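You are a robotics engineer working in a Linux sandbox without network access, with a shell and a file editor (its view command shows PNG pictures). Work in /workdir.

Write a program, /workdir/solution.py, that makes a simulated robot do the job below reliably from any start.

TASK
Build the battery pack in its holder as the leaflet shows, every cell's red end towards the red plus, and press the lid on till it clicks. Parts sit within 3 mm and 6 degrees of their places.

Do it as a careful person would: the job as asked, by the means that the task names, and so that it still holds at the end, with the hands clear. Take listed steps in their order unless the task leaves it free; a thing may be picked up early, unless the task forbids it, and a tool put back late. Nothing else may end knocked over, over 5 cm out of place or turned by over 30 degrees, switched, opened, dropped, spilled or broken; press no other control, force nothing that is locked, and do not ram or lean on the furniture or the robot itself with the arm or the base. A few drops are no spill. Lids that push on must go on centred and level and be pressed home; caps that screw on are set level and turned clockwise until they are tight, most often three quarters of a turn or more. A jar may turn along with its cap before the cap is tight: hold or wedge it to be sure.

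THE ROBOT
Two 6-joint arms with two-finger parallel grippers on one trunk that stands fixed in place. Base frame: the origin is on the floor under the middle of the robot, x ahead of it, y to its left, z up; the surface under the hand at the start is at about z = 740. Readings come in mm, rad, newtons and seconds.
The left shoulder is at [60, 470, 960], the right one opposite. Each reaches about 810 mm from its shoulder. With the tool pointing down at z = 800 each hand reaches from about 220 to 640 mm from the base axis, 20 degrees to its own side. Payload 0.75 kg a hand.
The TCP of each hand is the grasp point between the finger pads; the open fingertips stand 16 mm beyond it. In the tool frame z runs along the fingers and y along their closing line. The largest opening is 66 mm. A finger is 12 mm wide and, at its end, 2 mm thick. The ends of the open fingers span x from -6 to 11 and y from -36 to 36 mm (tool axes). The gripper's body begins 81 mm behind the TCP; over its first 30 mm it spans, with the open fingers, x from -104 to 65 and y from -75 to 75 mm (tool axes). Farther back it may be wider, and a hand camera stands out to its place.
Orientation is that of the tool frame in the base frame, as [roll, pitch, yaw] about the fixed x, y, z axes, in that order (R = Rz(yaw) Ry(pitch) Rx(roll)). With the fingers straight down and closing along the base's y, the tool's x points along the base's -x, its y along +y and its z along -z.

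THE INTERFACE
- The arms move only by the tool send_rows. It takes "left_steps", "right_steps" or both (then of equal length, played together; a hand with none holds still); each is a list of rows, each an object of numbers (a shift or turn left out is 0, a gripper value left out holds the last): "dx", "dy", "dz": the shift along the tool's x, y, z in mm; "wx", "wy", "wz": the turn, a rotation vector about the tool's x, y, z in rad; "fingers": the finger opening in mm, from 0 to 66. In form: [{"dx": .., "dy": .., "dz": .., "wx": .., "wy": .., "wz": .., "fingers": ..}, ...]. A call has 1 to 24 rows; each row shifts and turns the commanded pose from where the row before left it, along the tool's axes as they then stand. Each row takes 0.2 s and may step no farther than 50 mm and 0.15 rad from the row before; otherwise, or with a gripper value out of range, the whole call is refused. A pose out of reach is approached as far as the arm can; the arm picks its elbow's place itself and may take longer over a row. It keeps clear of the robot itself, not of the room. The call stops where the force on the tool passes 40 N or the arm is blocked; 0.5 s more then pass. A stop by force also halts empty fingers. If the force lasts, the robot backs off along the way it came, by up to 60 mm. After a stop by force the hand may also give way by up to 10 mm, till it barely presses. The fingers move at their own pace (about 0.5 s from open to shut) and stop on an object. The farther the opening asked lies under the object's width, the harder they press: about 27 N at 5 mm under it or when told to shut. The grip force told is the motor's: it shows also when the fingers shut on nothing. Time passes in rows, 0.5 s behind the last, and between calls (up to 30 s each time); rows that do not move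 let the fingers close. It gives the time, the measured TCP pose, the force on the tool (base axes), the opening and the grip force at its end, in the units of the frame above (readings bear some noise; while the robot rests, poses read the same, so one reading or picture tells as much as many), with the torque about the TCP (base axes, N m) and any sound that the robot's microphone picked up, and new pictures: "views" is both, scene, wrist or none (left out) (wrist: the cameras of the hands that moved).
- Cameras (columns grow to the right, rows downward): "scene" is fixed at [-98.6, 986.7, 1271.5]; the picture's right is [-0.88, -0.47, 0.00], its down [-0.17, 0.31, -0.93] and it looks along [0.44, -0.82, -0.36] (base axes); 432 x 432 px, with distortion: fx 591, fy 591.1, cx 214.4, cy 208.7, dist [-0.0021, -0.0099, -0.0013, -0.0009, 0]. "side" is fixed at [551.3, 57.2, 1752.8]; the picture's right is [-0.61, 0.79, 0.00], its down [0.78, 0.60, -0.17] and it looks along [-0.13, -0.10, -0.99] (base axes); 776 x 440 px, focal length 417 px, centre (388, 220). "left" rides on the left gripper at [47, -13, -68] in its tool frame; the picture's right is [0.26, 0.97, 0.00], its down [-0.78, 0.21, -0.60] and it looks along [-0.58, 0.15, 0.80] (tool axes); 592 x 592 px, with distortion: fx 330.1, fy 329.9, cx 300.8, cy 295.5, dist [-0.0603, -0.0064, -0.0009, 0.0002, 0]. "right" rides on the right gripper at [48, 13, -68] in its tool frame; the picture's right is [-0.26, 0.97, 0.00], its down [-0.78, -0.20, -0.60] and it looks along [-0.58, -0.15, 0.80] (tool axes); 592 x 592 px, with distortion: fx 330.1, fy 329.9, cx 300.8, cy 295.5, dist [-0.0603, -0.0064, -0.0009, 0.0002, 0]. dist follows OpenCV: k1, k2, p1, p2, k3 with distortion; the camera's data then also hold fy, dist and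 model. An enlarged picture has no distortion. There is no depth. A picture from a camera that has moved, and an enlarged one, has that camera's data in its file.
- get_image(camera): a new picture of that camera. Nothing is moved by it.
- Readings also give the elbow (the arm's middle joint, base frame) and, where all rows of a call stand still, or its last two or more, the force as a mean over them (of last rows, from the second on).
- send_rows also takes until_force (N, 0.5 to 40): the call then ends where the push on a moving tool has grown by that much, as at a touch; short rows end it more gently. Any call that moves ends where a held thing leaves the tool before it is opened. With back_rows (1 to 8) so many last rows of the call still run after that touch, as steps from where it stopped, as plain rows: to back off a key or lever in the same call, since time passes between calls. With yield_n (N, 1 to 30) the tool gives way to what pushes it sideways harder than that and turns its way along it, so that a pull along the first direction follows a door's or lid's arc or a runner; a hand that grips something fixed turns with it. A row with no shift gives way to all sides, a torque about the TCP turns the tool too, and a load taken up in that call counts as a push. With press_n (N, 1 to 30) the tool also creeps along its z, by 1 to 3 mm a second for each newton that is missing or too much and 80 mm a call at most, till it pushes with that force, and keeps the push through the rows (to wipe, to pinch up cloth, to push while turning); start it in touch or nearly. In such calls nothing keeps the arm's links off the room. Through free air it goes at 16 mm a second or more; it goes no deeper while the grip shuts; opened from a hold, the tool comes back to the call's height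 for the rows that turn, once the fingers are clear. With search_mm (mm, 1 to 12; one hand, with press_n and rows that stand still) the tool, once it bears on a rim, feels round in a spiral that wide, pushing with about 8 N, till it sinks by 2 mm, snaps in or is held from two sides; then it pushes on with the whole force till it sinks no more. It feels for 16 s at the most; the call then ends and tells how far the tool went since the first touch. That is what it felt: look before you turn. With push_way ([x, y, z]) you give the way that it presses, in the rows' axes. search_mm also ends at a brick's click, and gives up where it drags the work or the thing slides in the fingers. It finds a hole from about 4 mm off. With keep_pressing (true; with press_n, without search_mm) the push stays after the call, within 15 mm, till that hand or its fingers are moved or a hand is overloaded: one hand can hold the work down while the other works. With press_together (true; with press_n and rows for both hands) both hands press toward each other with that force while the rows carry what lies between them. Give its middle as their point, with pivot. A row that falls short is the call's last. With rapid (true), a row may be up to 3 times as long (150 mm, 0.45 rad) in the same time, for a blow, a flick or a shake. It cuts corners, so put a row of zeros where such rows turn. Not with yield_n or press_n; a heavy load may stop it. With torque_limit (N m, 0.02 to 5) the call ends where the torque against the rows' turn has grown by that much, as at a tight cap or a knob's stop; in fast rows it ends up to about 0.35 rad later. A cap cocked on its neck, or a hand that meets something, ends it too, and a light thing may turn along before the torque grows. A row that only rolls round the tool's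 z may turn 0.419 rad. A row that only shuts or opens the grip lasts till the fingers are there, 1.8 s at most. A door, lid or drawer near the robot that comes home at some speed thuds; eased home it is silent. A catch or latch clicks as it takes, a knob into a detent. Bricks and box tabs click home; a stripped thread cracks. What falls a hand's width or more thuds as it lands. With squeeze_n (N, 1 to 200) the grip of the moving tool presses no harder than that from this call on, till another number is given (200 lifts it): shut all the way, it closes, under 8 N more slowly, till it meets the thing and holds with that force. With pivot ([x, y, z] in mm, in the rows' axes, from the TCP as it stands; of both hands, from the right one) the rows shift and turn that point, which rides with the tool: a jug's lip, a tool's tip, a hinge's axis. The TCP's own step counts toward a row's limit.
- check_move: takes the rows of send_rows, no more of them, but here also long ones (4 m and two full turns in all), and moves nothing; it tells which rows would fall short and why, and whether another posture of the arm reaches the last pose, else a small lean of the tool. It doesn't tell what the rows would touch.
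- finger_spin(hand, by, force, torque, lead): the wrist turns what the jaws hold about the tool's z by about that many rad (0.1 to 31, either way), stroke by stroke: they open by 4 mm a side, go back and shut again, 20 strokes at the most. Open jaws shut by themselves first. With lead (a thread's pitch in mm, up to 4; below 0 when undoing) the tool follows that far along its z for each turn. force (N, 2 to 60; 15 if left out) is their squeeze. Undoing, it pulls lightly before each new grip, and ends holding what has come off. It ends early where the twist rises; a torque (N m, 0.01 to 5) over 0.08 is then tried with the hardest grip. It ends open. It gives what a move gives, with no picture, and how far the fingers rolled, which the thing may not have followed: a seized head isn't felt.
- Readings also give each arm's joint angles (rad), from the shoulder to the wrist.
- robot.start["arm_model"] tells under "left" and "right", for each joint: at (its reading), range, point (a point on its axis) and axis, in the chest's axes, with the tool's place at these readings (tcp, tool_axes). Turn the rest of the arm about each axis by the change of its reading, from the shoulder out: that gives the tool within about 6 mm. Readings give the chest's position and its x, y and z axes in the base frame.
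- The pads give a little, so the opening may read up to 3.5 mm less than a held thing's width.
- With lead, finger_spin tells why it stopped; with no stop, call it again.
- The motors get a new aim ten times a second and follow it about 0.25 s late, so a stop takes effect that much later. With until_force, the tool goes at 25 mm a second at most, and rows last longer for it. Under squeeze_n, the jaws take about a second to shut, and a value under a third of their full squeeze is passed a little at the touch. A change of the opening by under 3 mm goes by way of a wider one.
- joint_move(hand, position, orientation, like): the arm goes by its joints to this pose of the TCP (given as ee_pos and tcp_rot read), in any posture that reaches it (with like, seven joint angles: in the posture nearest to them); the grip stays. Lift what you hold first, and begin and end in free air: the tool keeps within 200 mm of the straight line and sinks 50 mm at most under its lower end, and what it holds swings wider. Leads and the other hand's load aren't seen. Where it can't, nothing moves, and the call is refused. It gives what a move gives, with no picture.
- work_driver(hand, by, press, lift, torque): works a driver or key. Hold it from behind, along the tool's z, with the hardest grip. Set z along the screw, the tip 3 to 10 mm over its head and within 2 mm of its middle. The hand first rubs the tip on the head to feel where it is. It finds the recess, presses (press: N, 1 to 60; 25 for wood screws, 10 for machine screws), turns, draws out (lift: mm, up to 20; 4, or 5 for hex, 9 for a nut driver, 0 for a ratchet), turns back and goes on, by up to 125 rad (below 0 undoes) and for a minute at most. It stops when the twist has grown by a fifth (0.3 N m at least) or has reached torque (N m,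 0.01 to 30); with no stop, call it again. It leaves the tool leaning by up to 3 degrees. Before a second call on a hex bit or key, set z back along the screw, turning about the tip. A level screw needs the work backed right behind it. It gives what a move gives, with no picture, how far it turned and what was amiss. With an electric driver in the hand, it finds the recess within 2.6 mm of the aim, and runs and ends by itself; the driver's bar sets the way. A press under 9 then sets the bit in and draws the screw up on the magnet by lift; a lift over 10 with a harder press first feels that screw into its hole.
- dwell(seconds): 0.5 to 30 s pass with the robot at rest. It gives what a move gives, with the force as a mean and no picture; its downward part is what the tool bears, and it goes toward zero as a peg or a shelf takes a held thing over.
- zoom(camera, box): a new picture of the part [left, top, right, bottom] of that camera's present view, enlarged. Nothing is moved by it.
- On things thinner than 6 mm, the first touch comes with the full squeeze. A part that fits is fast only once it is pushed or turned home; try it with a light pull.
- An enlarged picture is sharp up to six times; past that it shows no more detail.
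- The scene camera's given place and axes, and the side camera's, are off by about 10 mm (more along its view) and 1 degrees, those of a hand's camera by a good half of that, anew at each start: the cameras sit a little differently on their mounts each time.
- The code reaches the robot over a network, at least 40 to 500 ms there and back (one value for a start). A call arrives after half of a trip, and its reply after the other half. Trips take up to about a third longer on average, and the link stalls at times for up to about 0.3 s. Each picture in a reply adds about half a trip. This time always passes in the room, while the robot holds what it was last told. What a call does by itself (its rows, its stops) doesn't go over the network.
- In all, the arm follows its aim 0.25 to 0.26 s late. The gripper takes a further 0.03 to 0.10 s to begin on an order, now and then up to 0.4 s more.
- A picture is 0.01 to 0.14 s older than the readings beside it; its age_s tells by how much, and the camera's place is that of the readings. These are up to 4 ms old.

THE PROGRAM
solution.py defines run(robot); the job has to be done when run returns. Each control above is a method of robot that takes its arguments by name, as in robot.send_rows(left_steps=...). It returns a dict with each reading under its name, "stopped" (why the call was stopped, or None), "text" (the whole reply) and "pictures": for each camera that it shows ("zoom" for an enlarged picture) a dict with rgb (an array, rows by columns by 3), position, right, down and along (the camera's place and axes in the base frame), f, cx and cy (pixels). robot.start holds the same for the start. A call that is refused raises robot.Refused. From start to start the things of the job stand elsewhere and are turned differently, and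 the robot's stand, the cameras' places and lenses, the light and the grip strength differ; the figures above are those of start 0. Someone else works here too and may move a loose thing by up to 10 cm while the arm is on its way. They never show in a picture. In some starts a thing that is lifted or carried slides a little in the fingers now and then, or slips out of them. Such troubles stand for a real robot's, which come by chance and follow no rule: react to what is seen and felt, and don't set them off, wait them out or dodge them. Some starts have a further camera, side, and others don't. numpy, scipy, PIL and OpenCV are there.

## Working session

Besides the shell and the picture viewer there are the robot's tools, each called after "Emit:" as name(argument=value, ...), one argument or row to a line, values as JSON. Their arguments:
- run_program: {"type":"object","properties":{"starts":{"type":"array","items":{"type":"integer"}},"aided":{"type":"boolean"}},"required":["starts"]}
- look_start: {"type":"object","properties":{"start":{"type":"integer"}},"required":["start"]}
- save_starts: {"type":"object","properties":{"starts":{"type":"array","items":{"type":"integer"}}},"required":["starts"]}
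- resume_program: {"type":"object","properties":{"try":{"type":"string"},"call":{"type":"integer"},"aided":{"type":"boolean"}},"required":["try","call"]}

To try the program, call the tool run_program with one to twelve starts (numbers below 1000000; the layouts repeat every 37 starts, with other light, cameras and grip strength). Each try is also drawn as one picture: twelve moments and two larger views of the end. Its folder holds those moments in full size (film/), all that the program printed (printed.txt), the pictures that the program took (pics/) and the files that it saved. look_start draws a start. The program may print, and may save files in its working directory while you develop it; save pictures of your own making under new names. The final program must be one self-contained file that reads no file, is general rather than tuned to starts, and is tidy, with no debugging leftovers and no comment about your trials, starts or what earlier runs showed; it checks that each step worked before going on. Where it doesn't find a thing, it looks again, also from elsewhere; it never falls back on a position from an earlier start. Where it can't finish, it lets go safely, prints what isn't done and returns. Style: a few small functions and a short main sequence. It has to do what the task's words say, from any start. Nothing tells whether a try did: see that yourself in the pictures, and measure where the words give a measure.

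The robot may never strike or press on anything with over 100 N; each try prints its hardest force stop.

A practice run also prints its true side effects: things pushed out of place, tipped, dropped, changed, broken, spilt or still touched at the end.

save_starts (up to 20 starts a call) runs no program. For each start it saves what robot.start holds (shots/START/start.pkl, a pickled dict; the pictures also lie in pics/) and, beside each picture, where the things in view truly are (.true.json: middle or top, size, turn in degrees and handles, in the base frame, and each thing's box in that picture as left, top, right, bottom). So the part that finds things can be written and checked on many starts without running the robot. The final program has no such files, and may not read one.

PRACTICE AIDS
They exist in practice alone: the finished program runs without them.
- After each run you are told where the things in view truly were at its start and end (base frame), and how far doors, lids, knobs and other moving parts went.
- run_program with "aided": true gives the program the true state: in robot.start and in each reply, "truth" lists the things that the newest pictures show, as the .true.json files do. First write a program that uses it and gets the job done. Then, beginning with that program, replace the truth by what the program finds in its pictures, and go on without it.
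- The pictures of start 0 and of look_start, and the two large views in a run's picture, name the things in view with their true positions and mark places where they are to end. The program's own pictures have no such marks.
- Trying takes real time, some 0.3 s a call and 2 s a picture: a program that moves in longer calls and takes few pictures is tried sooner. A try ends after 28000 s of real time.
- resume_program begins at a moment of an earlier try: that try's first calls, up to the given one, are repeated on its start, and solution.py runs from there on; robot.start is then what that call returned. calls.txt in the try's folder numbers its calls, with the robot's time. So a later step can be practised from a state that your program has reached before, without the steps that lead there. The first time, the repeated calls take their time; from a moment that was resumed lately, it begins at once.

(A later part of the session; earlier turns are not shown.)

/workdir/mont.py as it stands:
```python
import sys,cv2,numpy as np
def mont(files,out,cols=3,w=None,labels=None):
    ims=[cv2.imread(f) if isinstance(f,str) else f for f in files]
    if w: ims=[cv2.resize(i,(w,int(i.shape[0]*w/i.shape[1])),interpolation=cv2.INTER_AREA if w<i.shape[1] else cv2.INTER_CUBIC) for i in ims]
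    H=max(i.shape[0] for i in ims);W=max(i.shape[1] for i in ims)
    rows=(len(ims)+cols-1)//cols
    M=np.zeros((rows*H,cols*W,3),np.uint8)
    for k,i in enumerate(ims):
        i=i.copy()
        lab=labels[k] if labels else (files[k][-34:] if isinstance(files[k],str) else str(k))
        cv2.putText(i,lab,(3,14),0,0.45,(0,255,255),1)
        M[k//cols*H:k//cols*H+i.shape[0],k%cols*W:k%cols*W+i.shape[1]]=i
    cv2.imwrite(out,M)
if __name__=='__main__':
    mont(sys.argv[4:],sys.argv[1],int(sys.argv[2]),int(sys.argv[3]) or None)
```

```bash
cd /workdir && cat src/f_world.py src/g_look.py src/h_plan.py src/i_hands.py
```

```text
# ---------------------------------------------------------------- the table

class World:
    """The things of the job, the two arms, and the room that is left between them."""

    def __init__(self, robot):
        self.errors = Filter()
        kinds = ["holder", "shell", "lid", "board", "connector", "cutout"] + 4 * ["plate"] + 9 * ["cell"]
        self.things = [Thing(self.errors, kind) for kind in kinds]
        self.holder, self.shell, self.lid = self.things[:3]
        self.holder.put(None, pose(500, 0, TABLE, -90 * DEG), spread_of(100, 100, .3, .03, .03, 20))
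        for thing in self.things[1:]:
            thing.local = self.holder.local
        self.arms = [Arm(self, robot, name) for name in SIDES]
        self.stands = []

    def known(self):
        return [thing for thing in self.things if thing.known]

    def use(self, arm):
        for other in self.arms:
            if other is not arm:
                other.park()
        return arm

    def headroom(self, points):
        """Heights over the table, over the leaflet behind the holder or the boxes beyond the tray."""
        along, across, height = np.moveaxis(carry(inverse(self.holder.place()), points.reshape(-1, 3)), -1, 0)
        leaflet = np.minimum(1.6 * (across - 100), 5 * (along + 160)).clip(0, 280)
        boxes = (5 * (along - 390)).clip(0, 80)
        return (height - np.maximum(leaflet, boxes)).reshape(points.shape[:-1])

    def clearance(self, points, but):
        """How far points are from the table and from the known things, but for one."""
        gaps = self.headroom(points)
        for thing in self.known():
            if thing is not but:
                local = carry(inverse(thing.place()), points.reshape(-1, 3)).reshape(points.shape)
                near = ((local > thing.shape.low - 40) & (local < thing.shape.high + 12)).all(-1)
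                for faces in thing.shape.faces if near.any() else []:
                    gaps[near] = np.minimum(gaps[near], (local[near] @ faces[:, :3].T + faces[:, 3]).max(1))
        return gaps

    def vacant(self, place, margin):
        """Whether a thing may lie here: on the table, and not inside another."""
        middle = place[:3, 3]
        on_table = carry(inverse(self.holder.place()), middle)[1] > -250 and self.headroom(middle) > -25
        return on_table and min(thing.distance(middle) for thing in self.known()) > margin


def strain(joints):
    """A cost that grows near the joints' limits and is endless past them."""
    spare = np.minimum(joints - LOWEST, HIGHEST - joints)
    return np.where(spare.min(-1) > 0, ((1 - spare / .5).clip(0) ** 2 @ (2, 2, 3, 1, 2, 1)), np.inf)

# ---------------------------------------------------------------- looking

REST = {"shell": 0, "lid": 0, "board": 15, "plate": 15, "cell": 15, "connector": 9, "cutout": 8.5}
SURE = {"holder": .45, "shell": .45, "lid": .6, "plate": .8, "board": .6, "cell": .55, "connector": .7, "cutout": .8}
ANYWHERE = spread_of(30, 30, 0, 0, 0, 20)


class View:
    """What a hand's camera shows while its arm stands still."""

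    def __init__(self, arm):
        data = arm.robot.get_image(camera=arm.name)["pictures"][arm.name]
        arm.stands_at(read_camera(data) @ inverse(arm.mount))
        self.arm, self.world, self.camera, self.picture = arm, arm.world, arm.camera, Picture(data)
        log_view(self)  # dev

    def seen(self, place):
        return inverse(self.camera.place()) @ place

    def covers(self, thing):
        others = [other for other in self.world.known() + [self.arm.tool] if other is not thing]
        return [(other.shape, self.seen(other.place()), 1.0) for other in others]

    def match(self, thing, slack=0.0):
        spread = self.world.errors.doubt(self.camera, thing) + slack
        return Sighting(self.picture, thing.shape, self.seen(thing.place()), spread, self.covers(thing))

    def track(self, thing, least, slack=None):
        """Refines the place of a thing, which may have shifted by a slack; tells if it is there."""
        best = self.match(thing)
        if slack is not None:
            shifted = self.match(thing, slack)
            if shifted.support > max(least, best.support + .05):
                log("shifted", best.support, shifted.support)  # dev
                thing.loosen(slack)
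                best = shifted
        log_sight(self, thing, best, best.support > least)  # dev
        if best.support > least:
            self.world.errors.learn(self.camera, thing, best)
        return best.support > least

    def candidates(self, thing, centre, reach, count, upright):
        """Sightings of things of one kind near a point, the best first."""
        shape, covers, found = thing.shape, self.covers(thing), []
        motion = self.camera.motion()
        for hit in patches(self.picture, self.camera.place(), shape.patch, centre, reach, covers, count):
            tries = []
            nearest = np.pi * (np.cos(heading(hit) - heading(thing.place())) < 0)
            for turn in (0, np.pi) if shape.marks else (nearest,):
                place = self.seen(hit @ pose(yaw=turn))
                ray = inverse(place)[:3, 3] / length(place[:3, 3])
                unseen = block_diag(np.outer(ray, ray), 1, 1, 0) @ adjoint(inverse(hit @ pose(yaw=turn))) @ motion
                spread = unseen @ self.world.errors.spread @ unseen.T + upright
                spread += spread_of(3 + shape.patch[0] / 25, 2 + shape.patch[0] / 50, 0, 0, 0, 2 + 130 / shape.patch[0])
                sighting = Sighting(self.picture, shape, place, spread, covers)
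                sighting.way = right_way_round(self.picture, shape, sighting.place) if shape.marks else 1
                tries.append(sighting)
            found.append(max(tries, key=lambda sighting: sighting.support + .3 * sighting.way))
        return sorted(found, key=lambda sighting: -sighting.support)

    def find(self, kind, centre, reach=270):
        """Gives a place to each unknown thing of a kind that this picture shows."""
        wanted = [thing for thing in self.world.things if thing.kind == kind and not thing.known]
        upright = spread_of(0, 0, .7, .5, .5, 0)
        middle = np.r_[centre[:2], TABLE + REST[kind]]
        for sighting in self.candidates(wanted[0], middle, reach, len(wanted) + 2, upright) if wanted else []:
            place = self.camera.place() @ sighting.place
            plain = sighting.support > SURE[kind] and sighting.way > .3
            plain = plain and self.world.vacant(place, 15 if kind == "plate" else 5)
            log_sight(self, wanted[0] if wanted else kind, sighting, plain)  # dev
            if wanted and plain:
                thing = wanted.pop(0)
                thing.put(None, pose(*place[:2, 3], middle[2], heading(place)), ANYWHERE + upright)
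                self.world.errors.learn(self.camera, thing, sighting)
                thing.known = True


VIEW_TURNS = np.array([spin(2, yaw * DEG) @ spin(0, roll * DEG) @ spin(1, pitch * DEG) @ DOWN[:3, :3]
                       for yaw in range(0, 360, 20) for roll in (-30, -15, 0, 15, 30)
                       for pitch in (-30, -15, 0, 15, 30, 45)])


def viewpoints(arm, point, distance):
    """Tool poses that have a point above the fingers in the picture, with a cost for each."""
    ray = arm.mount[:3, :3] @ (0, -.37, .93)
    tools = rigid(VIEW_TURNS, point - VIEW_TURNS @ (arm.mount[:3, 3] + distance * ray))
    cost = strain(arm.solve(tools)) + 8 * (1 + (VIEW_TURNS @ ray)[:, 2])
    cost[arm.world.headroom(carry(tools, arm.points())).min(1) < 50] = np.inf
    return tools, cost


def look_at(world, point, distance, arms):
    """Takes the arm that has the easiest view of a point there."""
    choices = []
    for arm in arms:
        tools, cost = viewpoints(arm, point, distance)
        cost += .3 * length(arm.solve(tools) - arm.joints.read) + .5 * arm.parked
        choices.append((cost.min(), arm, tools[cost.argmin()]))
    cost, arm, tool = min(choices, key=lambda choice: choice[0])
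    if cost == np.inf:
        return None
    world.use(arm).travel(tool)
    return View(arm)


def meet_fingers(arm):
    """Finds where the camera sits on the hand, from the fingers' outlines at two openings."""
    pictures = []
    for opening in (42, 66):
        arm.fingers(opening)
        pictures.append((View(arm).picture, arm.tool.shape))
    spread = adjoint(arm.mount) @ spread_of(2, 2, 3, .4, .4, .4) @ adjoint(arm.mount).T
    fits = []
    for shift in itertools.product(range(-9, 10, 6), range(-9, 10, 6), range(-14, 15, 7)):
        first = Sighting(*pictures[1], inverse(arm.mount @ pose(*shift)), spread, [])
        fits.append((first, Sighting(*pictures[0], first.place, spread / 50, [])))
    best = max(fits, key=lambda pair: pair[0].support + pair[1].support)
    log("fingers", [g.support for g in best], between(arm.mount, inverse(best[0].place)) / [1, 1, 1, DEG, DEG, DEG])  # dev
    if best[0].support + best[1].support < 1.4:
        return False
    for sighting in best:
        arm.world.errors.learn(arm.camera, arm.tool, sighting)
    return True


def meet_holder(world, arm):
    """Finds fingers and holder with an arm whose errors are not known yet."""
    holder, fingers_known = world.holder, False
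    for shift in ((0, 0), (0, 80), (0, -80), (60, 0), (-60, 0)):
        centre = holder.place()[:3, 3] + (*shift, 0)
        view = look_at(world, centre, 330, [arm])
        fingers_known = fingers_known or view and meet_fingers(arm)
        if view and fingers_known:
            for sighting in view.candidates(holder, centre, 200, 2, spread_of(0, 0, .3, .1, .1, 0))[:1]:
                log_sight(view, holder, sighting, sighting.support > SURE["holder"])  # dev
                if sighting.support > SURE["holder"] and sighting.way > 0:
                    world.errors.learn(arm.camera, holder, sighting)
                    holder.known = True
                    return
    raise Trouble("the holder was not found")


def calibrate(world, arm):
    """Learns an arm's errors from its fingers and from the holder, seen from many sides."""
    meet_holder(world, arm)
    visited, seen = [arm.joints.read], 0
    for distance in (300, 260, 230, 280, 220, 250, 300, 300):
        tools, cost = viewpoints(arm, world.holder.place()[:3, 3], distance)
        apart = length((arm.solve(tools)[:, None] - visited) * (1, 1, 1, 1, 1.5, .5)).min(1)
        arm.travel(tools[(cost - 2.5 * apart.clip(None, .6 * len(visited))).argmin()])
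        seen += View(arm).track(world.holder, .4)
        visited.append(arm.joints.read)
        if seen == 6:
            return
    if seen < 4:
        raise Trouble("the arms could not be calibrated")


SPOTS = ((-140, 0), (-30, 250), (-190, 250), (170, 240), (90, 40), (110, 380), (-110, 370), (260, 290),
         (-20, -270), (-130, -270), (60, -270), (-170, 120), (60, 150), (-170, -130))


def survey(world, kinds, spots=()):
    """Looks at these spots, and then all over the table, till the things of these kinds are known."""
    usual = [world.holder.place()[:3, 3] + (*spot, 0) for spot in SPOTS]
    for spot, distance in [(spot, 260) for spot in spots] + [(spot, far) for far in (320, 250) for spot in usual]:
        missing = [kind for kind in kinds if any(thing.kind == kind and not thing.known for thing in world.things)]
        if not missing:
            return
        view = look_at(world, spot, distance, world.arms)
        for kind in missing if view else []:
            if world.shell.known or kind == "shell":
                view.find(kind, spot)

# ---------------------------------------------------------------- planning

class Grips:
    """The ways to hold a kind of part, as tool poses in its axes with a cost for each.

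    The fingers close across a width about the line y = middle and reach down
    to a height, up to a shift along the part. The hand may lean by the pitch of
    a grip, and may roll about a pivot height: the part then turns with the pads.
    """

    def __init__(self, kind, width, low, shift, roll, pivot, middle=0.0):
        self.width, self.middle, poses, costs = width, middle, [], []
        for face, pitch, share in itertools.product((0, np.pi), np.arange(-35, 43, 7) * DEG, np.linspace(-1, 1, 5)):
            tool = pose(share * shift, 0, low + 5.1 * abs(np.sin(pitch)), pitch=pitch) @ DOWN @ pose(*-TIP)
            end = carry(inverse(tool), SHAPES[kind].high * (-1, 0, 1))
            unseen = end[0] > 47 + .05 * (end[2] + 68) or end[0] < 14
            poses.append(pose(y=middle, yaw=face) @ tool)
            costs.append((pitch / DEG - 10) ** 2 / 800 + share ** 2 + unseen)
        self.poses, self.costs = np.array(poses), np.array(costs)
        self.rolls = []
        for share in (0, -.5, .5, -1, 1):
            rise = width / 2 * abs(np.sin(share * roll * DEG)) * (kind != "cell")
            turn = pose(0, middle, pivot + rise, roll=share * roll * DEG) @ pose(0, -middle, -pivot)
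            self.rolls.append((turn, 3 * share ** 2))


GRIPS = {"shell": Grips("shell", 24.5, 4.5, 20, 8, 8, -LANE / 2), "lid": Grips("lid", 13.8, 19, 50, 12, 22),
         "plate": Grips("plate", 2, 2.3, 18, 6, -5), "board": Grips("board", 3, 1.3, 42, 8, -5),
         "connector": Grips("connector", 18, 2.3, 6, 16, -6), "cutout": Grips("cutout", 10, 2.3, 2, 16, -6),
         "cell": Grips("cell", 18.2, -5, 16, 16, 0)}
RELAY = 5.0


def endings(kind):
    """The poses about its seat in which a part may be let go, with a cost for each."""
    rolls = GRIPS[kind].rolls[:1] if kind in ("shell", "lid") else GRIPS[kind].rolls
    turns = (0, np.pi) if kind in ("plate", "connector", "cutout") else (0,)
    drops = (5.5, 7.5, 9.5) if kind == "cell" else (0,)
    return [(pose(z=drop, yaw=turn) @ roll, cost + .4 * (drop - drops[0]))
            for roll, cost in rolls for turn in turns for drop in drops]


def ease(arm, thing, place, options, grips, spread):
    """For each grip, the least cost of holding a part at a place, and the option that has it."""
    shifts, costs = (np.array(column) for column in zip(*options))
    tools = (place @ shifts)[:, None] @ grips
    costs = costs[:, None] + strain(arm.solve(tools)) + .2 * strain(arm.solve(raised(tools, 35)))
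    reached = costs < np.inf
    gaps = arm.world.clearance(carry(tools[reached], hand_points(GRIPS[thing.kind].width + spread)), thing)
    gaps = np.minimum(gaps[:, :44].min(1), (gaps[:, 44:].min(1) - 4) / 6)
    costs[reached] += np.where(gaps > -3, 3 * (1 - gaps).clip(0) ** 2, np.inf)
    return costs.min(0), shifts[costs.argmin(0)]


def stopovers(world, thing):
    """Poses in front of the holder where a part can be put down, with a cost for each."""
    places, costs = [], []
    for back, y in itertools.product((125, 150, 175), range(-75, 76, 25)):
        spot = np.array([world.holder.place()[0, 3] - back, y, TABLE - thing.shape.low[2]])
        gaps = [other.distance(spot) for other in world.known() if other is not thing]
        gaps += [length((stand - spot)[:2]) - 45 for stand in world.stands]
        room = min(gaps) - thing.shape.high[0]
        for yaw in range(0, 360, 20):
            places.append(pose(*spot, yaw * DEG))
            costs.append(max(0, (30 - room) / 10) ** 2)
    return np.array(places), np.array(costs)


def plan(world, thing, seat, relay):
    """The best (cost, arm, grip, stopover) to bring a part to its seat; no stopover if it goes straight."""
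    grips, ways = GRIPS[thing.kind], []
    stops, crowding = stopovers(world, thing)
    takes, onward = {}, np.inf
    for arm in world.arms:
        taking, rolls = ease(arm, thing, thing.place(), grips.rolls, grips.poses, 8)
        setting = ease(arm, thing, seat, endings(thing.kind), grips.poses, 3)[0]
        resting = strain(arm.solve(stops[:, None] @ grips.poses)) + grips.costs
        takes[arm] = taking + resting, rolls @ grips.poses
        onward = np.minimum(onward, (resting + setting).min(1))
        direct = taking + setting + grips.costs
        ways.append((direct.min(), arm, takes[arm][1][direct.argmin()], None))
    for arm, (taking, tools) in takes.items():
        total = taking + (onward + crowding + relay)[:, None]
        stop, grip = np.unravel_index(total.argmin(), total.shape)
        ways.append((total.min(), arm, tools[grip], stops[stop]))
    return min(ways, key=lambda way: way[0])

# ---------------------------------------------------------------- taking and putting

MOVED = spread_of(6, 4, 2, .5, .5, 4)
JOLTED = spread_of(1.5, 1.5, 1, 3, 3, 2)
SLID = spread_of(3, .3, 3, 1, 6, 1)
DEPTH = {"shell": 6.1, "plate": 10, "board": 8, "connector": 10, "cutout": 8, "cell": 18, "lid": 5.5}


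def take(arm, thing, grip):
    """Looks at a part from close by, grips it and lifts it; tells whether it was there."""
    world, width = arm.world, GRIPS[thing.kind].width
    world.use(arm).travel(raised(thing.place() @ grip, 35))
    arm.fingers(66)
    thing.loosen(spread_of(.7, .7, .5, .1, .1, .5))
    if not View(arm).track(thing, .75 * SURE[thing.kind], MOVED):
        thing.known = False
        return False
    arm.fingers(width + 10)
    goal = thing.place() @ grip
    arm.glide(raised(goal, 10))
    arm.settle(arm.tool, raised(goal, 10), 20, 1.2)
    arm.glide(goal)
    arm.settle(arm.tool, goal, 20, .8)
    if thing.parent is None and thing.place()[2, 3] > TABLE + 12:
        world.stands.append(thing.place()[:3, 3])
    arm.grasp(thing)
    arm.lift(14, free=False)
    arm.lift(20)
    return watch(arm)


def watch(arm):
    """Checks that the part is still in the hand, and refines where it and the pack are."""
    world, view = arm.world, View(arm)
    world.shell.loosen(spread_of(.2, .2, 0, 0, 0, .05))
    for thing in world.known():
        if thing.seated or thing is world.holder:
            view.track(thing, .35)
    arm.held.loosen(SLID / 200)
    return view.track(arm.held, .4, SLID)


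def lower(arm, goal, depth):
    """Lines the held part up just over its opening and lets it down; tells whether it went in."""
    thing, lever = arm.held, arm.held.shape.high[0]
    arm.glide(raised(goal(), depth + 5) @ inverse(thing.local))
    if not watch(arm):
        return False
    arm.settle(thing, raised(goal(), depth + 1.5), lever, .5)
    arm.lift(depth - 4 - (thing.place() - goal())[2, 3], free=False)
    over = (thing.place() - goal())[2, 3]
    log("entered", over - depth, between(goal(), thing.place()) / [1, 1, 1, DEG, DEG, DEG])  # dev
    if over > max(depth - 2, 1):
        return False
    if over > 0:
        arm.lift(-over - .5, free=False)
    log("down", between(goal(), thing.place()) / [1, 1, 1, DEG, DEG, DEG])  # dev
    return True


def put(arm, base, local, options, depth):
    """Brings the held part to a pose on a base, lets it go and sees where it has come to rest."""
    thing = arm.held
    cost, shift = ease(arm, thing, base.place() @ local, options, inverse(thing.local)[None], 3)
    ending = local @ shift[0]
    depth -= shift[0, 2, 3] * (thing.kind == "cell")
    log("put", thing.kind, cost, fmt(shift[0]))  # dev
    arm.travel(raised(base.place() @ ending, depth + 22) @ inverse(thing.local))
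    if not watch(arm):
        raise Trouble("the part was lost")
    for _ in range(5):
        if lower(arm, lambda: base.place() @ ending, depth):
            break
        arm.lift(6)
    arm.release()
    rest = local @ pose(yaw=np.pi * (shift[0, 0, 0] < 0))
    thing.put(base, rest, JOLTED / 4)
    arm.lift(14, free=False)
    arm.lift(20)
    arm.fingers(66)
    view = View(arm)
    view.track(arm.world.holder, .35)
    if thing is not arm.world.shell:
        view.track(arm.world.shell, .35)
    thing.known = view.track(thing, .4, JOLTED)
    miss = between(rest, thing.local)
    log("rest", thing.kind, thing.known, miss / [1, 1, 1, DEG, DEG, DEG])  # dev
    return thing.known and length(miss[:3]) < 2.5 and length(miss[4:]) < 5 * DEG


def install(world, kind, base, local):
    """Brings a part of a kind to its seat, by way of the table where one grip does not do."""
    relay = RELAY
    for _ in range(8):
        survey(world, [kind], [thing.place()[:3, 3] for thing in world.things if thing.kind == kind and not thing.known])
        loose = [thing for thing in world.known() if thing.kind == kind and not thing.seated]
        loose = [thing for thing in loose if thing.parent] or loose
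        ways = [(*plan(world, thing, base.place() @ local, relay), thing) for thing in loose]
        cost, arm, grip, stopover, thing = min(ways, key=lambda way: way[0], default=5 * [np.inf])
        if cost == np.inf:
            break
        log("PLAN", kind, cost, arm.name, "at", fmt(thing.place()), "grip", fmt(grip @ DOWN), "stop", stopover is not None and fmt(stopover))  # dev
        if not take(arm, thing, grip):
            if arm.held:
                raise Trouble("not held")
            continue
        if stopover is not None:
            put(arm, world.holder, inverse(world.holder.place()) @ stopover, [(np.eye(4), 0)], 0)
            relay *= 3
        elif put(arm, base, local, endings(kind), DEPTH[kind]):
            thing.seated = True
            return
    raise Trouble(f"a {kind} could not be put in")


def seats(world):
    """(kind, base, pose on that base) in the order of the leaflet."""
    shell = world.shell
    yield "shell", world.holder, pose(z=BASE)
    for bay in (-1.5, -.5, .5, 1.5):
        yield "plate", shell, pose(bay * PITCH, -LANE / 2, 11.5, 90 * DEG)
    yield "board", shell, pose(-40.2, 33.45, 11.5)
    yield "connector", shell, pose(46.3, 33.4, 11.5)
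    yield "cutout", shell, pose(88.45, 33.4, 11)
    for lane, bay in itertools.product((.5, -.5, -1.5), (-1, 0, 1)):
        yield "cell", shell, pose(bay * PITCH, lane * LANE, 11.6)
    yield "lid", shell, pose(z=7)
```

```bash
cd /workdir && cat devlog.py dev.py show.py m4.py; ls runs; ls runs/017_start0 | head -20
```

```text
# ---------------------------------------------------------------- dev only
import pickle, time, os, traceback, sys
np.set_printoptions(precision=2, suppress=True, linewidth=200)
class Dev: calls = 0; t = 0.0; out = None; truth = {}; views = []; t0 = time.time(); base = 0
def log(*a):
    if Dev.out is None: Dev.out = open("log.txt", "a")
    print(f"[{Dev.calls}]", *[round(x, 2) if isinstance(x, float) else x for x in a], file=Dev.out, flush=True)
def fmt(P):
    r = Rotation.from_matrix(P[:3, :3]).as_euler("xyz") / DEG
    return "(%.1f %.1f %.1f | %.1f %.1f %.1f)" % (*P[:3, 3], *r)
def log_move(arm, start, goal):
    r = arm.reply
    log(" move", arm.name, "t", r["t"], "miss mrad", (1e3 * (arm.joints.read - goal)).round().astype(int), "lag", (1e3 * (arm.joints.read - arm.aim)).round().astype(int), "F", np.round(r[arm.name + "_force"]), "step", (1e3 * (goal - start)).round().astype(int))
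def log_view(view):
    view.n = Dev.calls
    cv2.imwrite(f"v{view.n}.png", Dev.last["rgb"][..., ::-1]); pickle.dump({k: v for k, v in Dev.last.items() if k != "rgb"}, open(f"v{view.n}.pkl", "wb"))
    log("view", view.arm.name, "tool", fmt(view.arm.tool.place()), "open", view.arm.opening)
def log_sight(view, thing, g, ok):
    kind = thing if isinstance(thing, str) else getattr(thing, "kind", "hand")
    P = view.camera.place() @ g.place
    d = between(thing.place(), P) / [1, 1, 1, DEG, DEG, DEG] if getattr(thing, "known", kind == "hand") else ""
    log("  see" if ok else "  NOT", kind, "%.2f/%.0f" % (g.support, g.amount), "way %.1f" % getattr(g, "way", 9), fmt(P), d)
    L = []
    if hasattr(g, "strokes"):
        k = g.strokes; sh = k.slopes @ g.twist; t, w = k.pull(sh, .8)
        L = np.c_[k.middle + k.inward * sh[:, None], k.span, w].astype("f2")
    with open("sights.pkl", "ab") as f:
        pickle.dump(dict(n=view.n, arm=view.arm.name, kind=kind, ok=ok, lines=L, place=g.place, args=getattr(g, "args", None), camera=view.camera.place(), tool=view.seen(view.arm.tool.place()), opening=view.arm.opening, read=view.arm.joints.read), f)
_init = Sighting.__init__
def _sighting(self, picture, shape, place, spread, covers):
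    names = {id(s): k for k, s in SHAPES.items()}
    self.args = (place, spread, [(names.get(id(s), "hand"), p.astype("f4"), m) for s, p, m in covers])
    _init(self, picture, shape, place, spread, covers)
Sighting.__init__ = _sighting
class Spy:
    def __init__(s, robot): s.__dict__.update(robot=robot, start=robot.start, Refused=robot.Refused)
    def __getattr__(s, name):
        def call(**kw):
            r = getattr(s.robot, name)(**kw); Dev.calls += 1
            if name == "get_image": Dev.last = r["pictures"][kw["camera"]]
            extra = [l for l in r["text"].split("\n") if l and not l.startswith(("t:", "left_", "right_", "chest", "left joints", "right joints", "truth"))]
            if extra and name != "get_image": log("TEXT", extra)
            for t in r.get("truth", []) if isinstance(r.get("truth"), list) else r.get("truth", {}).get("things", []): Dev.truth[(t["name"], Dev.calls)] = t
            return r
        return call
def checkpoint(world, tag):
    robots = [a.robot for a in world.arms]
    state = dict(spread=world.errors.spread, frames=[], arms=[], tag=tag, world={k: v for k, v in world.__dict__.items() if k not in ("errors", "things", "holder", "shell", "lid", "arms")})
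    F = world.errors.frames
    for f in F:
        state["frames"].append({k: (F.index(v) if k == "parent" and v else v) for k, v in f.__dict__.items() if k not in ("errors", "shape", "slot")})
    for a in world.arms:
        state["arms"].append(dict(aim=a.aim, lag=a.lag, parked=a.parked, mount=a.mount, held=F.index(a.held) if a.held else None))
    pickle.dump(state, open(f"ck{Dev.calls}.pkl", "wb")); log("CHECKPOINT", tag, "real", round(time.time() - Dev.t0), "cpu", round(time.process_time()))
def restore(robot, path):
    state = pickle.load(open(path, "rb")) if isinstance(path, str) else path
    for n in SIDES:
        if n not in robot.start["pictures"]: robot.start["pictures"][n] = dict(position=np.zeros(3), right=[1, 0, 0], down=[0, 1, 0], along=[0, 0, 1])
    world = World(robot); F = world.errors.frames; world.errors.spread = state["spread"]; world.__dict__.update(state["world"])
    for f, d in zip(F, state["frames"]):
        f.__dict__.update(d); f.parent = None if d["parent"] is None else F[d["parent"]]
    for a, d in zip(world.arms, state["arms"]):
        a.__dict__.update(d); a.held = None if d["held"] is None else F[d["held"]]
    return world
def report(world):
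    for a in world.arms: log(a.name, "offset", (1e3 * a.joints.offset).round(), "sd", (1e3 * np.sqrt(np.diag(world.errors.spread)[a.joints.slot])).round(1), "mount", between(a.mount, a.camera.local) / [1, 1, 1, DEG, DEG, DEG], "sd", np.sqrt(np.diag(world.errors.spread)[a.camera.slot]) / [1, 1, 1, DEG, DEG, DEG])
    for t in world.things: log(t.kind, t.known, t.seated, fmt(t.place()), fmt(inverse(world.shell.place()) @ t.place()) if t.seated else "")
import glob,pickle,sys,time
log=log_move=log_view=log_sight=lambda *a:None
for f in sorted(glob.glob('/workdir/src/*.py')): exec(compile(open(f).read(),f,'exec'))
from mont import mont
np.set_printoptions(precision=2,suppress=True,linewidth=170)
def draw(pic,S,s=2,gain=1.3,crop=True,pad=25):
    im=cv2.resize(np.clip(pic.rgb[...,::-1]*gain,0,255).astype('u1'),None,fx=s,fy=s,interpolation=cv2.INTER_CUBIC);B=[]
    for g in S:
        if g is None or not hasattr(g,'strokes'): continue
        k=g.strokes;sh=k.slopes@g.twist;t,d=k.pull(sh,.8)
        for m,sp,n,h,w in zip(k.middle,k.span,k.inward,sh,d):
            a,b=[(((m+n*h+e*sp)+.5)*s-.5)*8 for e in(-.3,.3)];B.append(a/8)
            cv2.line(im,tuple(int(x) for x in a),tuple(int(x) for x in b),(0,255,0) if w>.5 else (0,255,255) if w>.2 else (0,0,255),1,cv2.LINE_AA,3)
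    if crop and B:
        lo=np.maximum(np.min(B,0)-pad*s,0).astype(int);hi=(np.max(B,0)+pad*s).astype(int);im=im[lo[1]:hi[1],lo[0]:hi[0]]
    return im
# show.py run n[:kind] ... -> overlays
import sys,pickle,glob,json,cv2,numpy as np
from mont import mont
def sights(run):
    S=[];f=open(f'/workdir/runs/{run}/sights.pkl','rb')
    while True:
        try:S.append(pickle.load(f))
        except EOFError:return S
def picfile(run,n,arm=None): return f'/workdir/runs/{run}/v{n}.png'
def overlay(run,S,n,kinds=None,s=2,gain=1.3,pad=30,lines=True,allof=False):
    G=[g for g in S if g['n']==n];im=cv2.imread(picfile(run,n))
    im=cv2.resize(np.clip(im*float(gain),0,255).astype('u1'),None,fx=s,fy=s,interpolation=cv2.INTER_CUBIC);B=[]
    for g in G:
        if kinds and g['kind'] not in kinds: continue
        if not kinds and not g['ok'] and not allof: continue
        for x,y,a,b,w in np.array(g['lines'],float):
            p,q=[((np.array([x+e*a,y+e*b])+.5)*s-.5)*8 for e in(-.3,.3)];B.append(p/8)
            if lines: cv2.line(im,tuple(int(v) for v in p),tuple(int(v) for v in q),(0,255,0) if w>.5 else (0,255,255) if w>.2 else (0,0,255),1,cv2.LINE_AA,3)
    if kinds and B:
        lo=np.maximum(np.min(B,0)-pad*s,0).astype(int);hi=(np.max(B,0)+pad*s).astype(int);im=im[lo[1]:hi[1],lo[0]:hi[0]]
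    return im
if __name__=='__main__':
    A=[];Lb=[];run=None;opt=dict(s=1.,gain=1.3,pad=30,cols=3,w=0,lines=1)
    for a in sys.argv[1:]:
        if '=' in a: k,v=a.split('=');opt[k]=float(v);continue
        if 'start' in a: run=a;S=sights(run);continue
        n,*k=a.split(':');A.append(overlay(run,S,int(n),k,opt['s'],opt['gain'],opt['pad'],opt['lines'],True));Lb.append(run+' '+a)
    mont(A,'/workdir/tmp/m.png',min(len(A),int(opt['cols'])),int(opt['w']) or None,Lb)
def run(robot):
    robot = Spy(robot); world = World(robot); arm = world.arms[0]; D = []
    first = chain(arm.side, arm.aim)[0]
    arm.travel(pose(460, 180, 870, 2.3, 20 * DEG) @ DOWN)
    cmd = chain(arm.side, arm.aim)[0]
    def go(tag, inc):
        nonlocal cmd
        cmd = cmd @ nudge(inc)
        r = robot.send_rows(left_steps=[dict(zip(ROW, map(float, t))) for t in [inc] + 3 * [np.zeros(6)]])
        D.append(dict(tag=tag, cmd=cmd, rel=inverse(first) @ cmd, tool=read_tool(r, "left"), q=r["left_joint angles"], t=r["t"], F=r["left_force"], M=r["left_moment"]))
        return r
    E = np.eye(6)
    for _ in range(4): r = go("zero", np.zeros(6))
    print(r["text"][:900])
    for ax, st, n in ((5, .002, 16), (5, -.002, 16), (1, .3, 14), (1, -.3, 14), (3, .002, 12), (3, -.002, 12)):
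        for _ in range(n): go(f"{ax}{st:+}", E[ax] * st)
    pickle.dump(D, open("D.pkl", "wb"))
002_start1
004_start1
005_start1
006_start30
007_start0
008_start10
008_start19
008_start21
009_start10
010_start10
011_start21
012_start0
012_start18
012_start33
012_start6
013_start11
013_start18
013_start33
013_start6
014_start0
014_start33
015_start0
016_start0
017_start0
D.pkl
calls.txt
film
film.png
log.txt
pics
printed.txt
solution.py
```

View /workdir/start0/pics/000_scene.png

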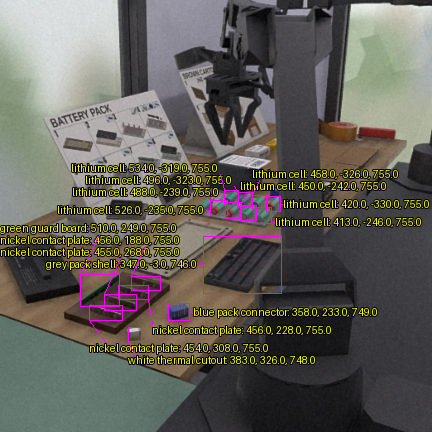

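```bash
cd /workdir && grep -n "CHECKPOINT" runs/014_start0/log.txt; awk '/CHECKPOINT shell/{f=1} f' runs/014_start0/log.txt | grep -v "see \|NOT " | cut -c1-210 | head -90
```

```text
148:[72] CHECKPOINT surveyed real 201 cpu 26
309:[146] CHECKPOINT shell real 324 cpu 31
438:[212] CHECKPOINT plate real 450 cpu 34
581:[280] CHECKPOINT plate real 567 cpu 38
[146] CHECKPOINT shell real 324 cpu 31
[146] PLAN plate 0.46 left at (456.4 313.3 755.0 | 0.0 -0.0 1.1) grip (7.1 0.0 18.3 | 0.0 14.0 0.0) stop False
[147]  move right t 314.8 miss mrad [ -2 -31   3  11   3   1] lag [ -1  13   2   9 -10   0] F [10.  4.  2.] step [ -379 -1320  1182  -511   420 -2009]
[148]  move left t 318.7 miss mrad [ 11  22  16  12 -15   2] lag [ 0 -9  7 11 -1 -5] F [-6.  2.  4.] step [  48 1038 -636   82 -141  331]
[150] view left tool (454.7 308.9 793.3 | 180.0 -15.6 -179.0) open 65.9
[152]  move left t 323.3 miss mrad [ 10   5 -16   7  13   4] lag [ 5 -4  8 14 12 -1] F [-13.   5.   3.] step [-11  21  -8 -12 -41  -8]
[152] settle [-0.28  6.27  1.38 -0.21 -0.27 -0.23]
[153]  move left t 324.4 miss mrad [ 2  0 -6 -1 -9 -3] lag [ 8 -4  1 13  3 -4] F [ 4. -2.  2.] step [-10   0   6  -8   0   0]
[153] settle [ 3.45  2.07  1.71 -0.01  0.41 -0.15]
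[154]  move left t 325.6 miss mrad [-2  1 -6 -1 12  0] lag [ 5 -3 -5 13 -3 -4] F [ 2. -1.  3.] step [-1  0  7  0  9  0]
[154] settle [-0.35 -1.03  1.3   0.37 -0.85  0.06]
[155]  move left t 326.9 miss mrad [12  1 -1  0 -4 -1] lag [ 1 -2 -6 13  8 -5] F [ 6. -2.  3.] step [  2   0   4   0 -10   0]
[155] settle [-0.74  5.09 -0.27  0.38 -0.28 -0.75]
[156]  move left t 327.9 miss mrad [ 2  1  5  0 -8  0] lag [ 7 -2 -2 12  0 -5] F [ 7. -3.  3.] step [-11   0   3   0   0   0]
[156] settle [ 0.05  0.67 -2.33  0.29 -0.28 -0.22]
[157]  move left t 329.4 miss mrad [-1 -2 -4 10  4  2] lag [ 6 -6 -6  8 12  0] F [ 2. -1.  5.] step [ -3  13   6   4 -25  -2]
[157] settle [ 0.17  1.82  1.86 -0.57 -0.05  0.36]
[158]  move left t 330.5 miss mrad [-1  2 -2  0 -3 -1] lag [ 5 -4 -8 13  8 -1] F [ 0. -0.  4.] step [ 0  2  3 -8 -2  0]
[158] settle [ 1.2   0.15 -0.27 -0.19  0.11  0.17]
[159]  move left t 331.7 miss mrad [-1  0  9  1 -5 -3] lag [ 0 -4  1 15 -8 -3] F [ 1. -0.  2.] step [ 1  0  1 -2  5  0]
[159] settle [-1.48 -1.14 -2.62  0.01 -0.35  0.05]
[160]  move left t 333.0 miss mrad [ 1 -3  3 -2 13 -1] lag [ 1 30 10 13  4 -4] F [-2.  0. -7.] step [ 1 -3 -5  0  0  0]
[160] settle [-3.09 -0.88  0.55  0.21 -0.58 -0.2 ]
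[161]  move left t 334.2 miss mrad [-3 -3  0  1  2 -1] lag [ 3 -7 10 13 11 -5] F [-13.   5.   4.] step [  0   2  -2   0 -14   0]
[161] settle [ 0.34 -1.06  1.7  -0.12  0.22 -0.05]
[162]  move left t 335.5 miss mrad [-2  1 -1 -1 -2  1] lag [-2 -6  0 12  9 -4] F [-4.  3.  4.] step [ 3  3  1  0 -3  0]
[162] settle [ 1.06 -0.93  0.05 -0.07  0.33 -0.07]
[163]  move left t 336.7 miss mrad [ 0  1 -1  2  7 -1] lag [-1 -5 -1 10 -1 -6] F [2. 0. 2.] step [2 0 0 1 4 0]
[163] settle [-1.28  0.08 -0.2  -0.02 -0.3  -0.21]
[164]  move left t 338.0 miss mrad [ 1  2 -3  2  4 -2] lag [ 4 -3  7 16 12 -8] F [-14.   3.   4.] step [-1  0 -1 -1 -4  0]
[164] settle [-0.02  0.61  0.13 -0.1  -0.13 -0.32]
[165] grasp plate 2.0 (8.3 0.0 18.2 | 0.0 13.8 0.0) was (8.3 -0.7 18.2 | -0.2 13.8 -0.3)
[166]  move left t 340.9 miss mrad [ 0  5 -2 -8  4  6] lag [ 3 35  5  9  3 -4] F [-3.  1. -8.] step [  0 -28  -2  -1  30   3]
[167]  move left t 342.6 miss mrad [-1  2  1  3  0  2] lag [ 2 32  8 10 -2 -8] F [ 1. -0. -8.] step [  0 -38  -7  -1  45   4]
[168] view left tool (464.3 314.4 805.2 | 179.8 -14.2 -178.8) open 2.0
[168] put plate [0.4] (0.0 0.0 0.0 | 0.0 0.0 180.0)
[170]  move left t 351.4 miss mrad [  2   1 -10  -5   0   6] lag [  1  -5 -10  11  13  -2] F [ 2. -1.  5.] step [  433   157  -322  -275  -244 -2598]
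[171] view left tool (491.7 97.4 812.6 | 179.1 -14.3 0.1) open 2.0
[172]  move left t 354.0 miss mrad [ 1 -1  4  0 -7 -1] lag [ 5 -6 -6  3  6  2] F [ 3. -3.  4.] step [ -4  25  17   5 -34  -2]
[173] view left tool (488.7 98.6 792.6 | 179.2 -13.9 0.0) open 2.0
[173] settle [-2.51 -1.01 -2.14  0.01 -0.05  0.16]
[174]  move left t 356.0 miss mrad [ -1   2  -4   5   7 -10] lag [ 3 -3 -4  7 13 -2] F [-6.  5.  3.] step [ -6   4   0   4 -10   0]
[174] settle [-0.37  0.63  0.43 -0.22  0.23  0.08]
[175]  move left t 357.2 miss mrad [ 1  2 -1 -2 -2 -5] lag [ 0 -2  6  9 11 -7] F [-13.  13.   3.] step [ 2  0 -1 -4 -1  5]
[175] settle [-0.09 -0.67  0.52 -0.1  -0.1   0.47]
[176]  move left t 358.5 miss mrad [-1 -2 -3  1  1 -1] lag [ 3 37  2 10 -1 -9] F [ 5. -4. -8.] step [-1 -1 -1  0  4  7]
[176] settle [ 1.04 -0.75 -1.9  -0.28 -0.17  0.03]
[177]  move left t 359.8 miss mrad [ 0 -1 -1  1  7  6] lag [-1 -5 -7 11  5 -3] F [ 5. -4.  4.] step [1 2 2 0 1 0]
[177] settle [-0.55  0.76 -0.81 -0.02  0.22 -0.38]
[178]  move left t 360.9 miss mrad [ 1  3  1 -1 -4 -2] lag [ 0 -2 -6  8  8  0] F [0. 0. 2.] step [ 1  2  1 -2 -6 -4]
[178] settle [-0.45 -0.21  1.72 -0.    0.01  0.22]
[179]  move left t 362.2 miss mrad [-1  3 -6  4  6 -5] lag [ 2 40 -4 12 11 -5] F [-4.  3. -8.] step [-1 -2 -2  0  4  0]
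[179] settle [ 0.11 -0.01  0.27  0.07  0.23  0.18]
[180]  move left t 363.5 miss mrad [ 0 -5 -1  4  4  4] lag [ 2 -7 -7 12 11 -5] F [-1.  1.  4.] step [  0   9   1  -1 -10   2]
[180] entered -0.77 [-0.08  0.99  9.23  0.24 -0.23  0.15]
[181]  move left t 365.0 miss mrad [ 0 -1  2 -2 -8  4] lag [ 2 38 -2  6  4  4] F [ 4. -4. -7.] step [  0 -10  -2   2  12  -3]
[182]  move left t 366.2 miss mrad [ 0 -3 -2  4  5 -1] lag [ 0 35 -8 12  9  3] F [ 8. -7. -6.] step [ 1 -1  4 -6  4 -2]
[183] view left tool (489.1 98.5 795.8 | 179.2 -13.8 0.1) open 2.0
[183] settle [-1.71 -1.18 -5.42  0.05  0.09  0.11]
[184]  move left t 368.4 miss mrad [ 1 -3  0  0 -2 -7] lag [ 3 -5 -8  9  6 -1] F [ 4. -5.  5.] step [ -4   8   5   0 -17   0]
[184] settle [ 0.27 -1.32 -2.25 -0.31 -0.23  0.47]
[185]  move left t 369.6 miss mrad [-1 -1  3  2 -3 -3] lag [  2  -6  -5  12   3 -12] F [ 3. -4.  4.] step [-1  3  2  0 -1  7]
[185] settle [-0.04  0.46  0.3  -0.32  0.01  0.08]
[186]  move left t 370.7 miss mrad [-1 -4  0  1  2  0] lag [  0 -10  -5  13   5 -12] F [ 1. -1.  6.] step [  0   9   1  -2 -10   3]
[186] entered -1.98 [-0.64 -0.69  8.01  0.45  0.04  0.04]
[187]  move left t 371.9 miss mrad [ 1  3  1 -1 -6  0] lag [ 2 38  0  5  3  2] F [ 3. -3. -8.] step [  0 -10  -2   2  12  -3]
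[188]  move left t 373.2 miss mrad [-1 -2  7  3 -2  5] lag [-1 36  7 15  2 -6] F [-3.  3. -8.] step [  3   0 -10  -5  19   4]
[189] view left tool (488.2 99.8 793.6 | 179.1 -13.7 0.6) open 2.0
[189] settle [-2.66  0.19 -3.11  0.    0.24 -0.32]
[190]  move left t 375.2 miss mrad [  1   5 -10   5  17  -3] lag [  3  -1 -15  10  20  -1] F [-0. -0.  5.] step [ -4   6   1   1 -17  -8]
[190] settle [-1.41  0.23  0.6   0.04  0.51 -0.03]
[191]  move left t 376.3 miss mrad [-1 -1  2 -3 -6 -2] lag [ -2  -1 -13  12  14  -3] F [ 4. -3.  4.] step [ 0  0  0 -7 -4  0]
[191] settle [ 1.02  0.25  0.18  0.04 -0.16  0.4 ]
[192]  move left t 377.6 miss mrad [ 0 -2  7 -1  2  4] lag [-1 36 -6  8  4 -2] F [ 16. -16.  -6.] step [ 1 -1  0  1  3  7]
[192] settle [-1.76  1.85  0.98  0.29  0.23 -0.18]
[193]  move left t 378.8 miss mrad [ 1  0 -8  1 -2 -2] lag [ 3 36 -2  9 12 -4] F [ 7. -8. -6.] step [-1  0 -3  2 -8  0]
[193] settle [ 1.96 -2.76 -2.77 -0.66 -0.46 -0.08]
[194]  move left t 380.1 miss mrad [ 0 -4  9  1  1 -3] lag [ 3 -5 -6 14  5 -8] F [ 5. -5.  3.] step [-1  2  4 -1  7  0]
[194] settle [-2.05  2.01  0.81  0.19  0.35 -0.04]
[195]  move left t 381.1 miss mrad [ 0 -1  7 -4 -1  3] lag [ 3 -5  5  9 11 -4] F [-10.   9.   4.] step [ 0  1 -3  0 -9  0]
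[195] settle [-0.79  1.87  1.27  0.01 -0.04 -0.04]
[196]  move left t 382.2 miss mrad [ 0  3 -4 -2  3 -2] lag [ 2 -3  0  8 14 -6] F [-14.  13.   3.] step [ 0  0 -4  4 -3  0]
[196] settle [ 0.61  0.19  0.54 -0.27 -0.16 -0.04]
[197]  move left t 383.2 miss mrad [ -1  -6   4   0 -11  -4] lag [  2 -12  -2  14   3  -6] F [ 4. -5.  7.] step [  0   9   1  -1 -10   2]
[197] entered -1.2 [-2.15  1.34  8.79  0.78  0.65 -0.23]
[198]  move left t 384.7 miss mrad [ 0  5  1 -5 -5  6] lag [ 2 41  1  3  0  5] F [ 1. -1. -7.] step [  0 -10  -2   2  12  -3]
[199]  move left t 385.8 miss mrad [-2 -6  9  5 -9 -7] lag [-3 35 10  8 -9 -1] F [ 1. -1. -8.] step [  2  -1 -11   5  30  -4]
[200] view left tool (488.3 99.0 794.8 | 178.7 -14.1 0.0) open 2.0
[200] settle [-2.7  -1.02 -4.29 -0.25 -0.07  0.29]
[201]  move left t 387.9 miss mrad [ 0  3 -7  4  5 -9] lag [  3  -3 -13  12  19  -5] F [-2.  1.  4.] step [ -6   7   1   3 -15   0]
```

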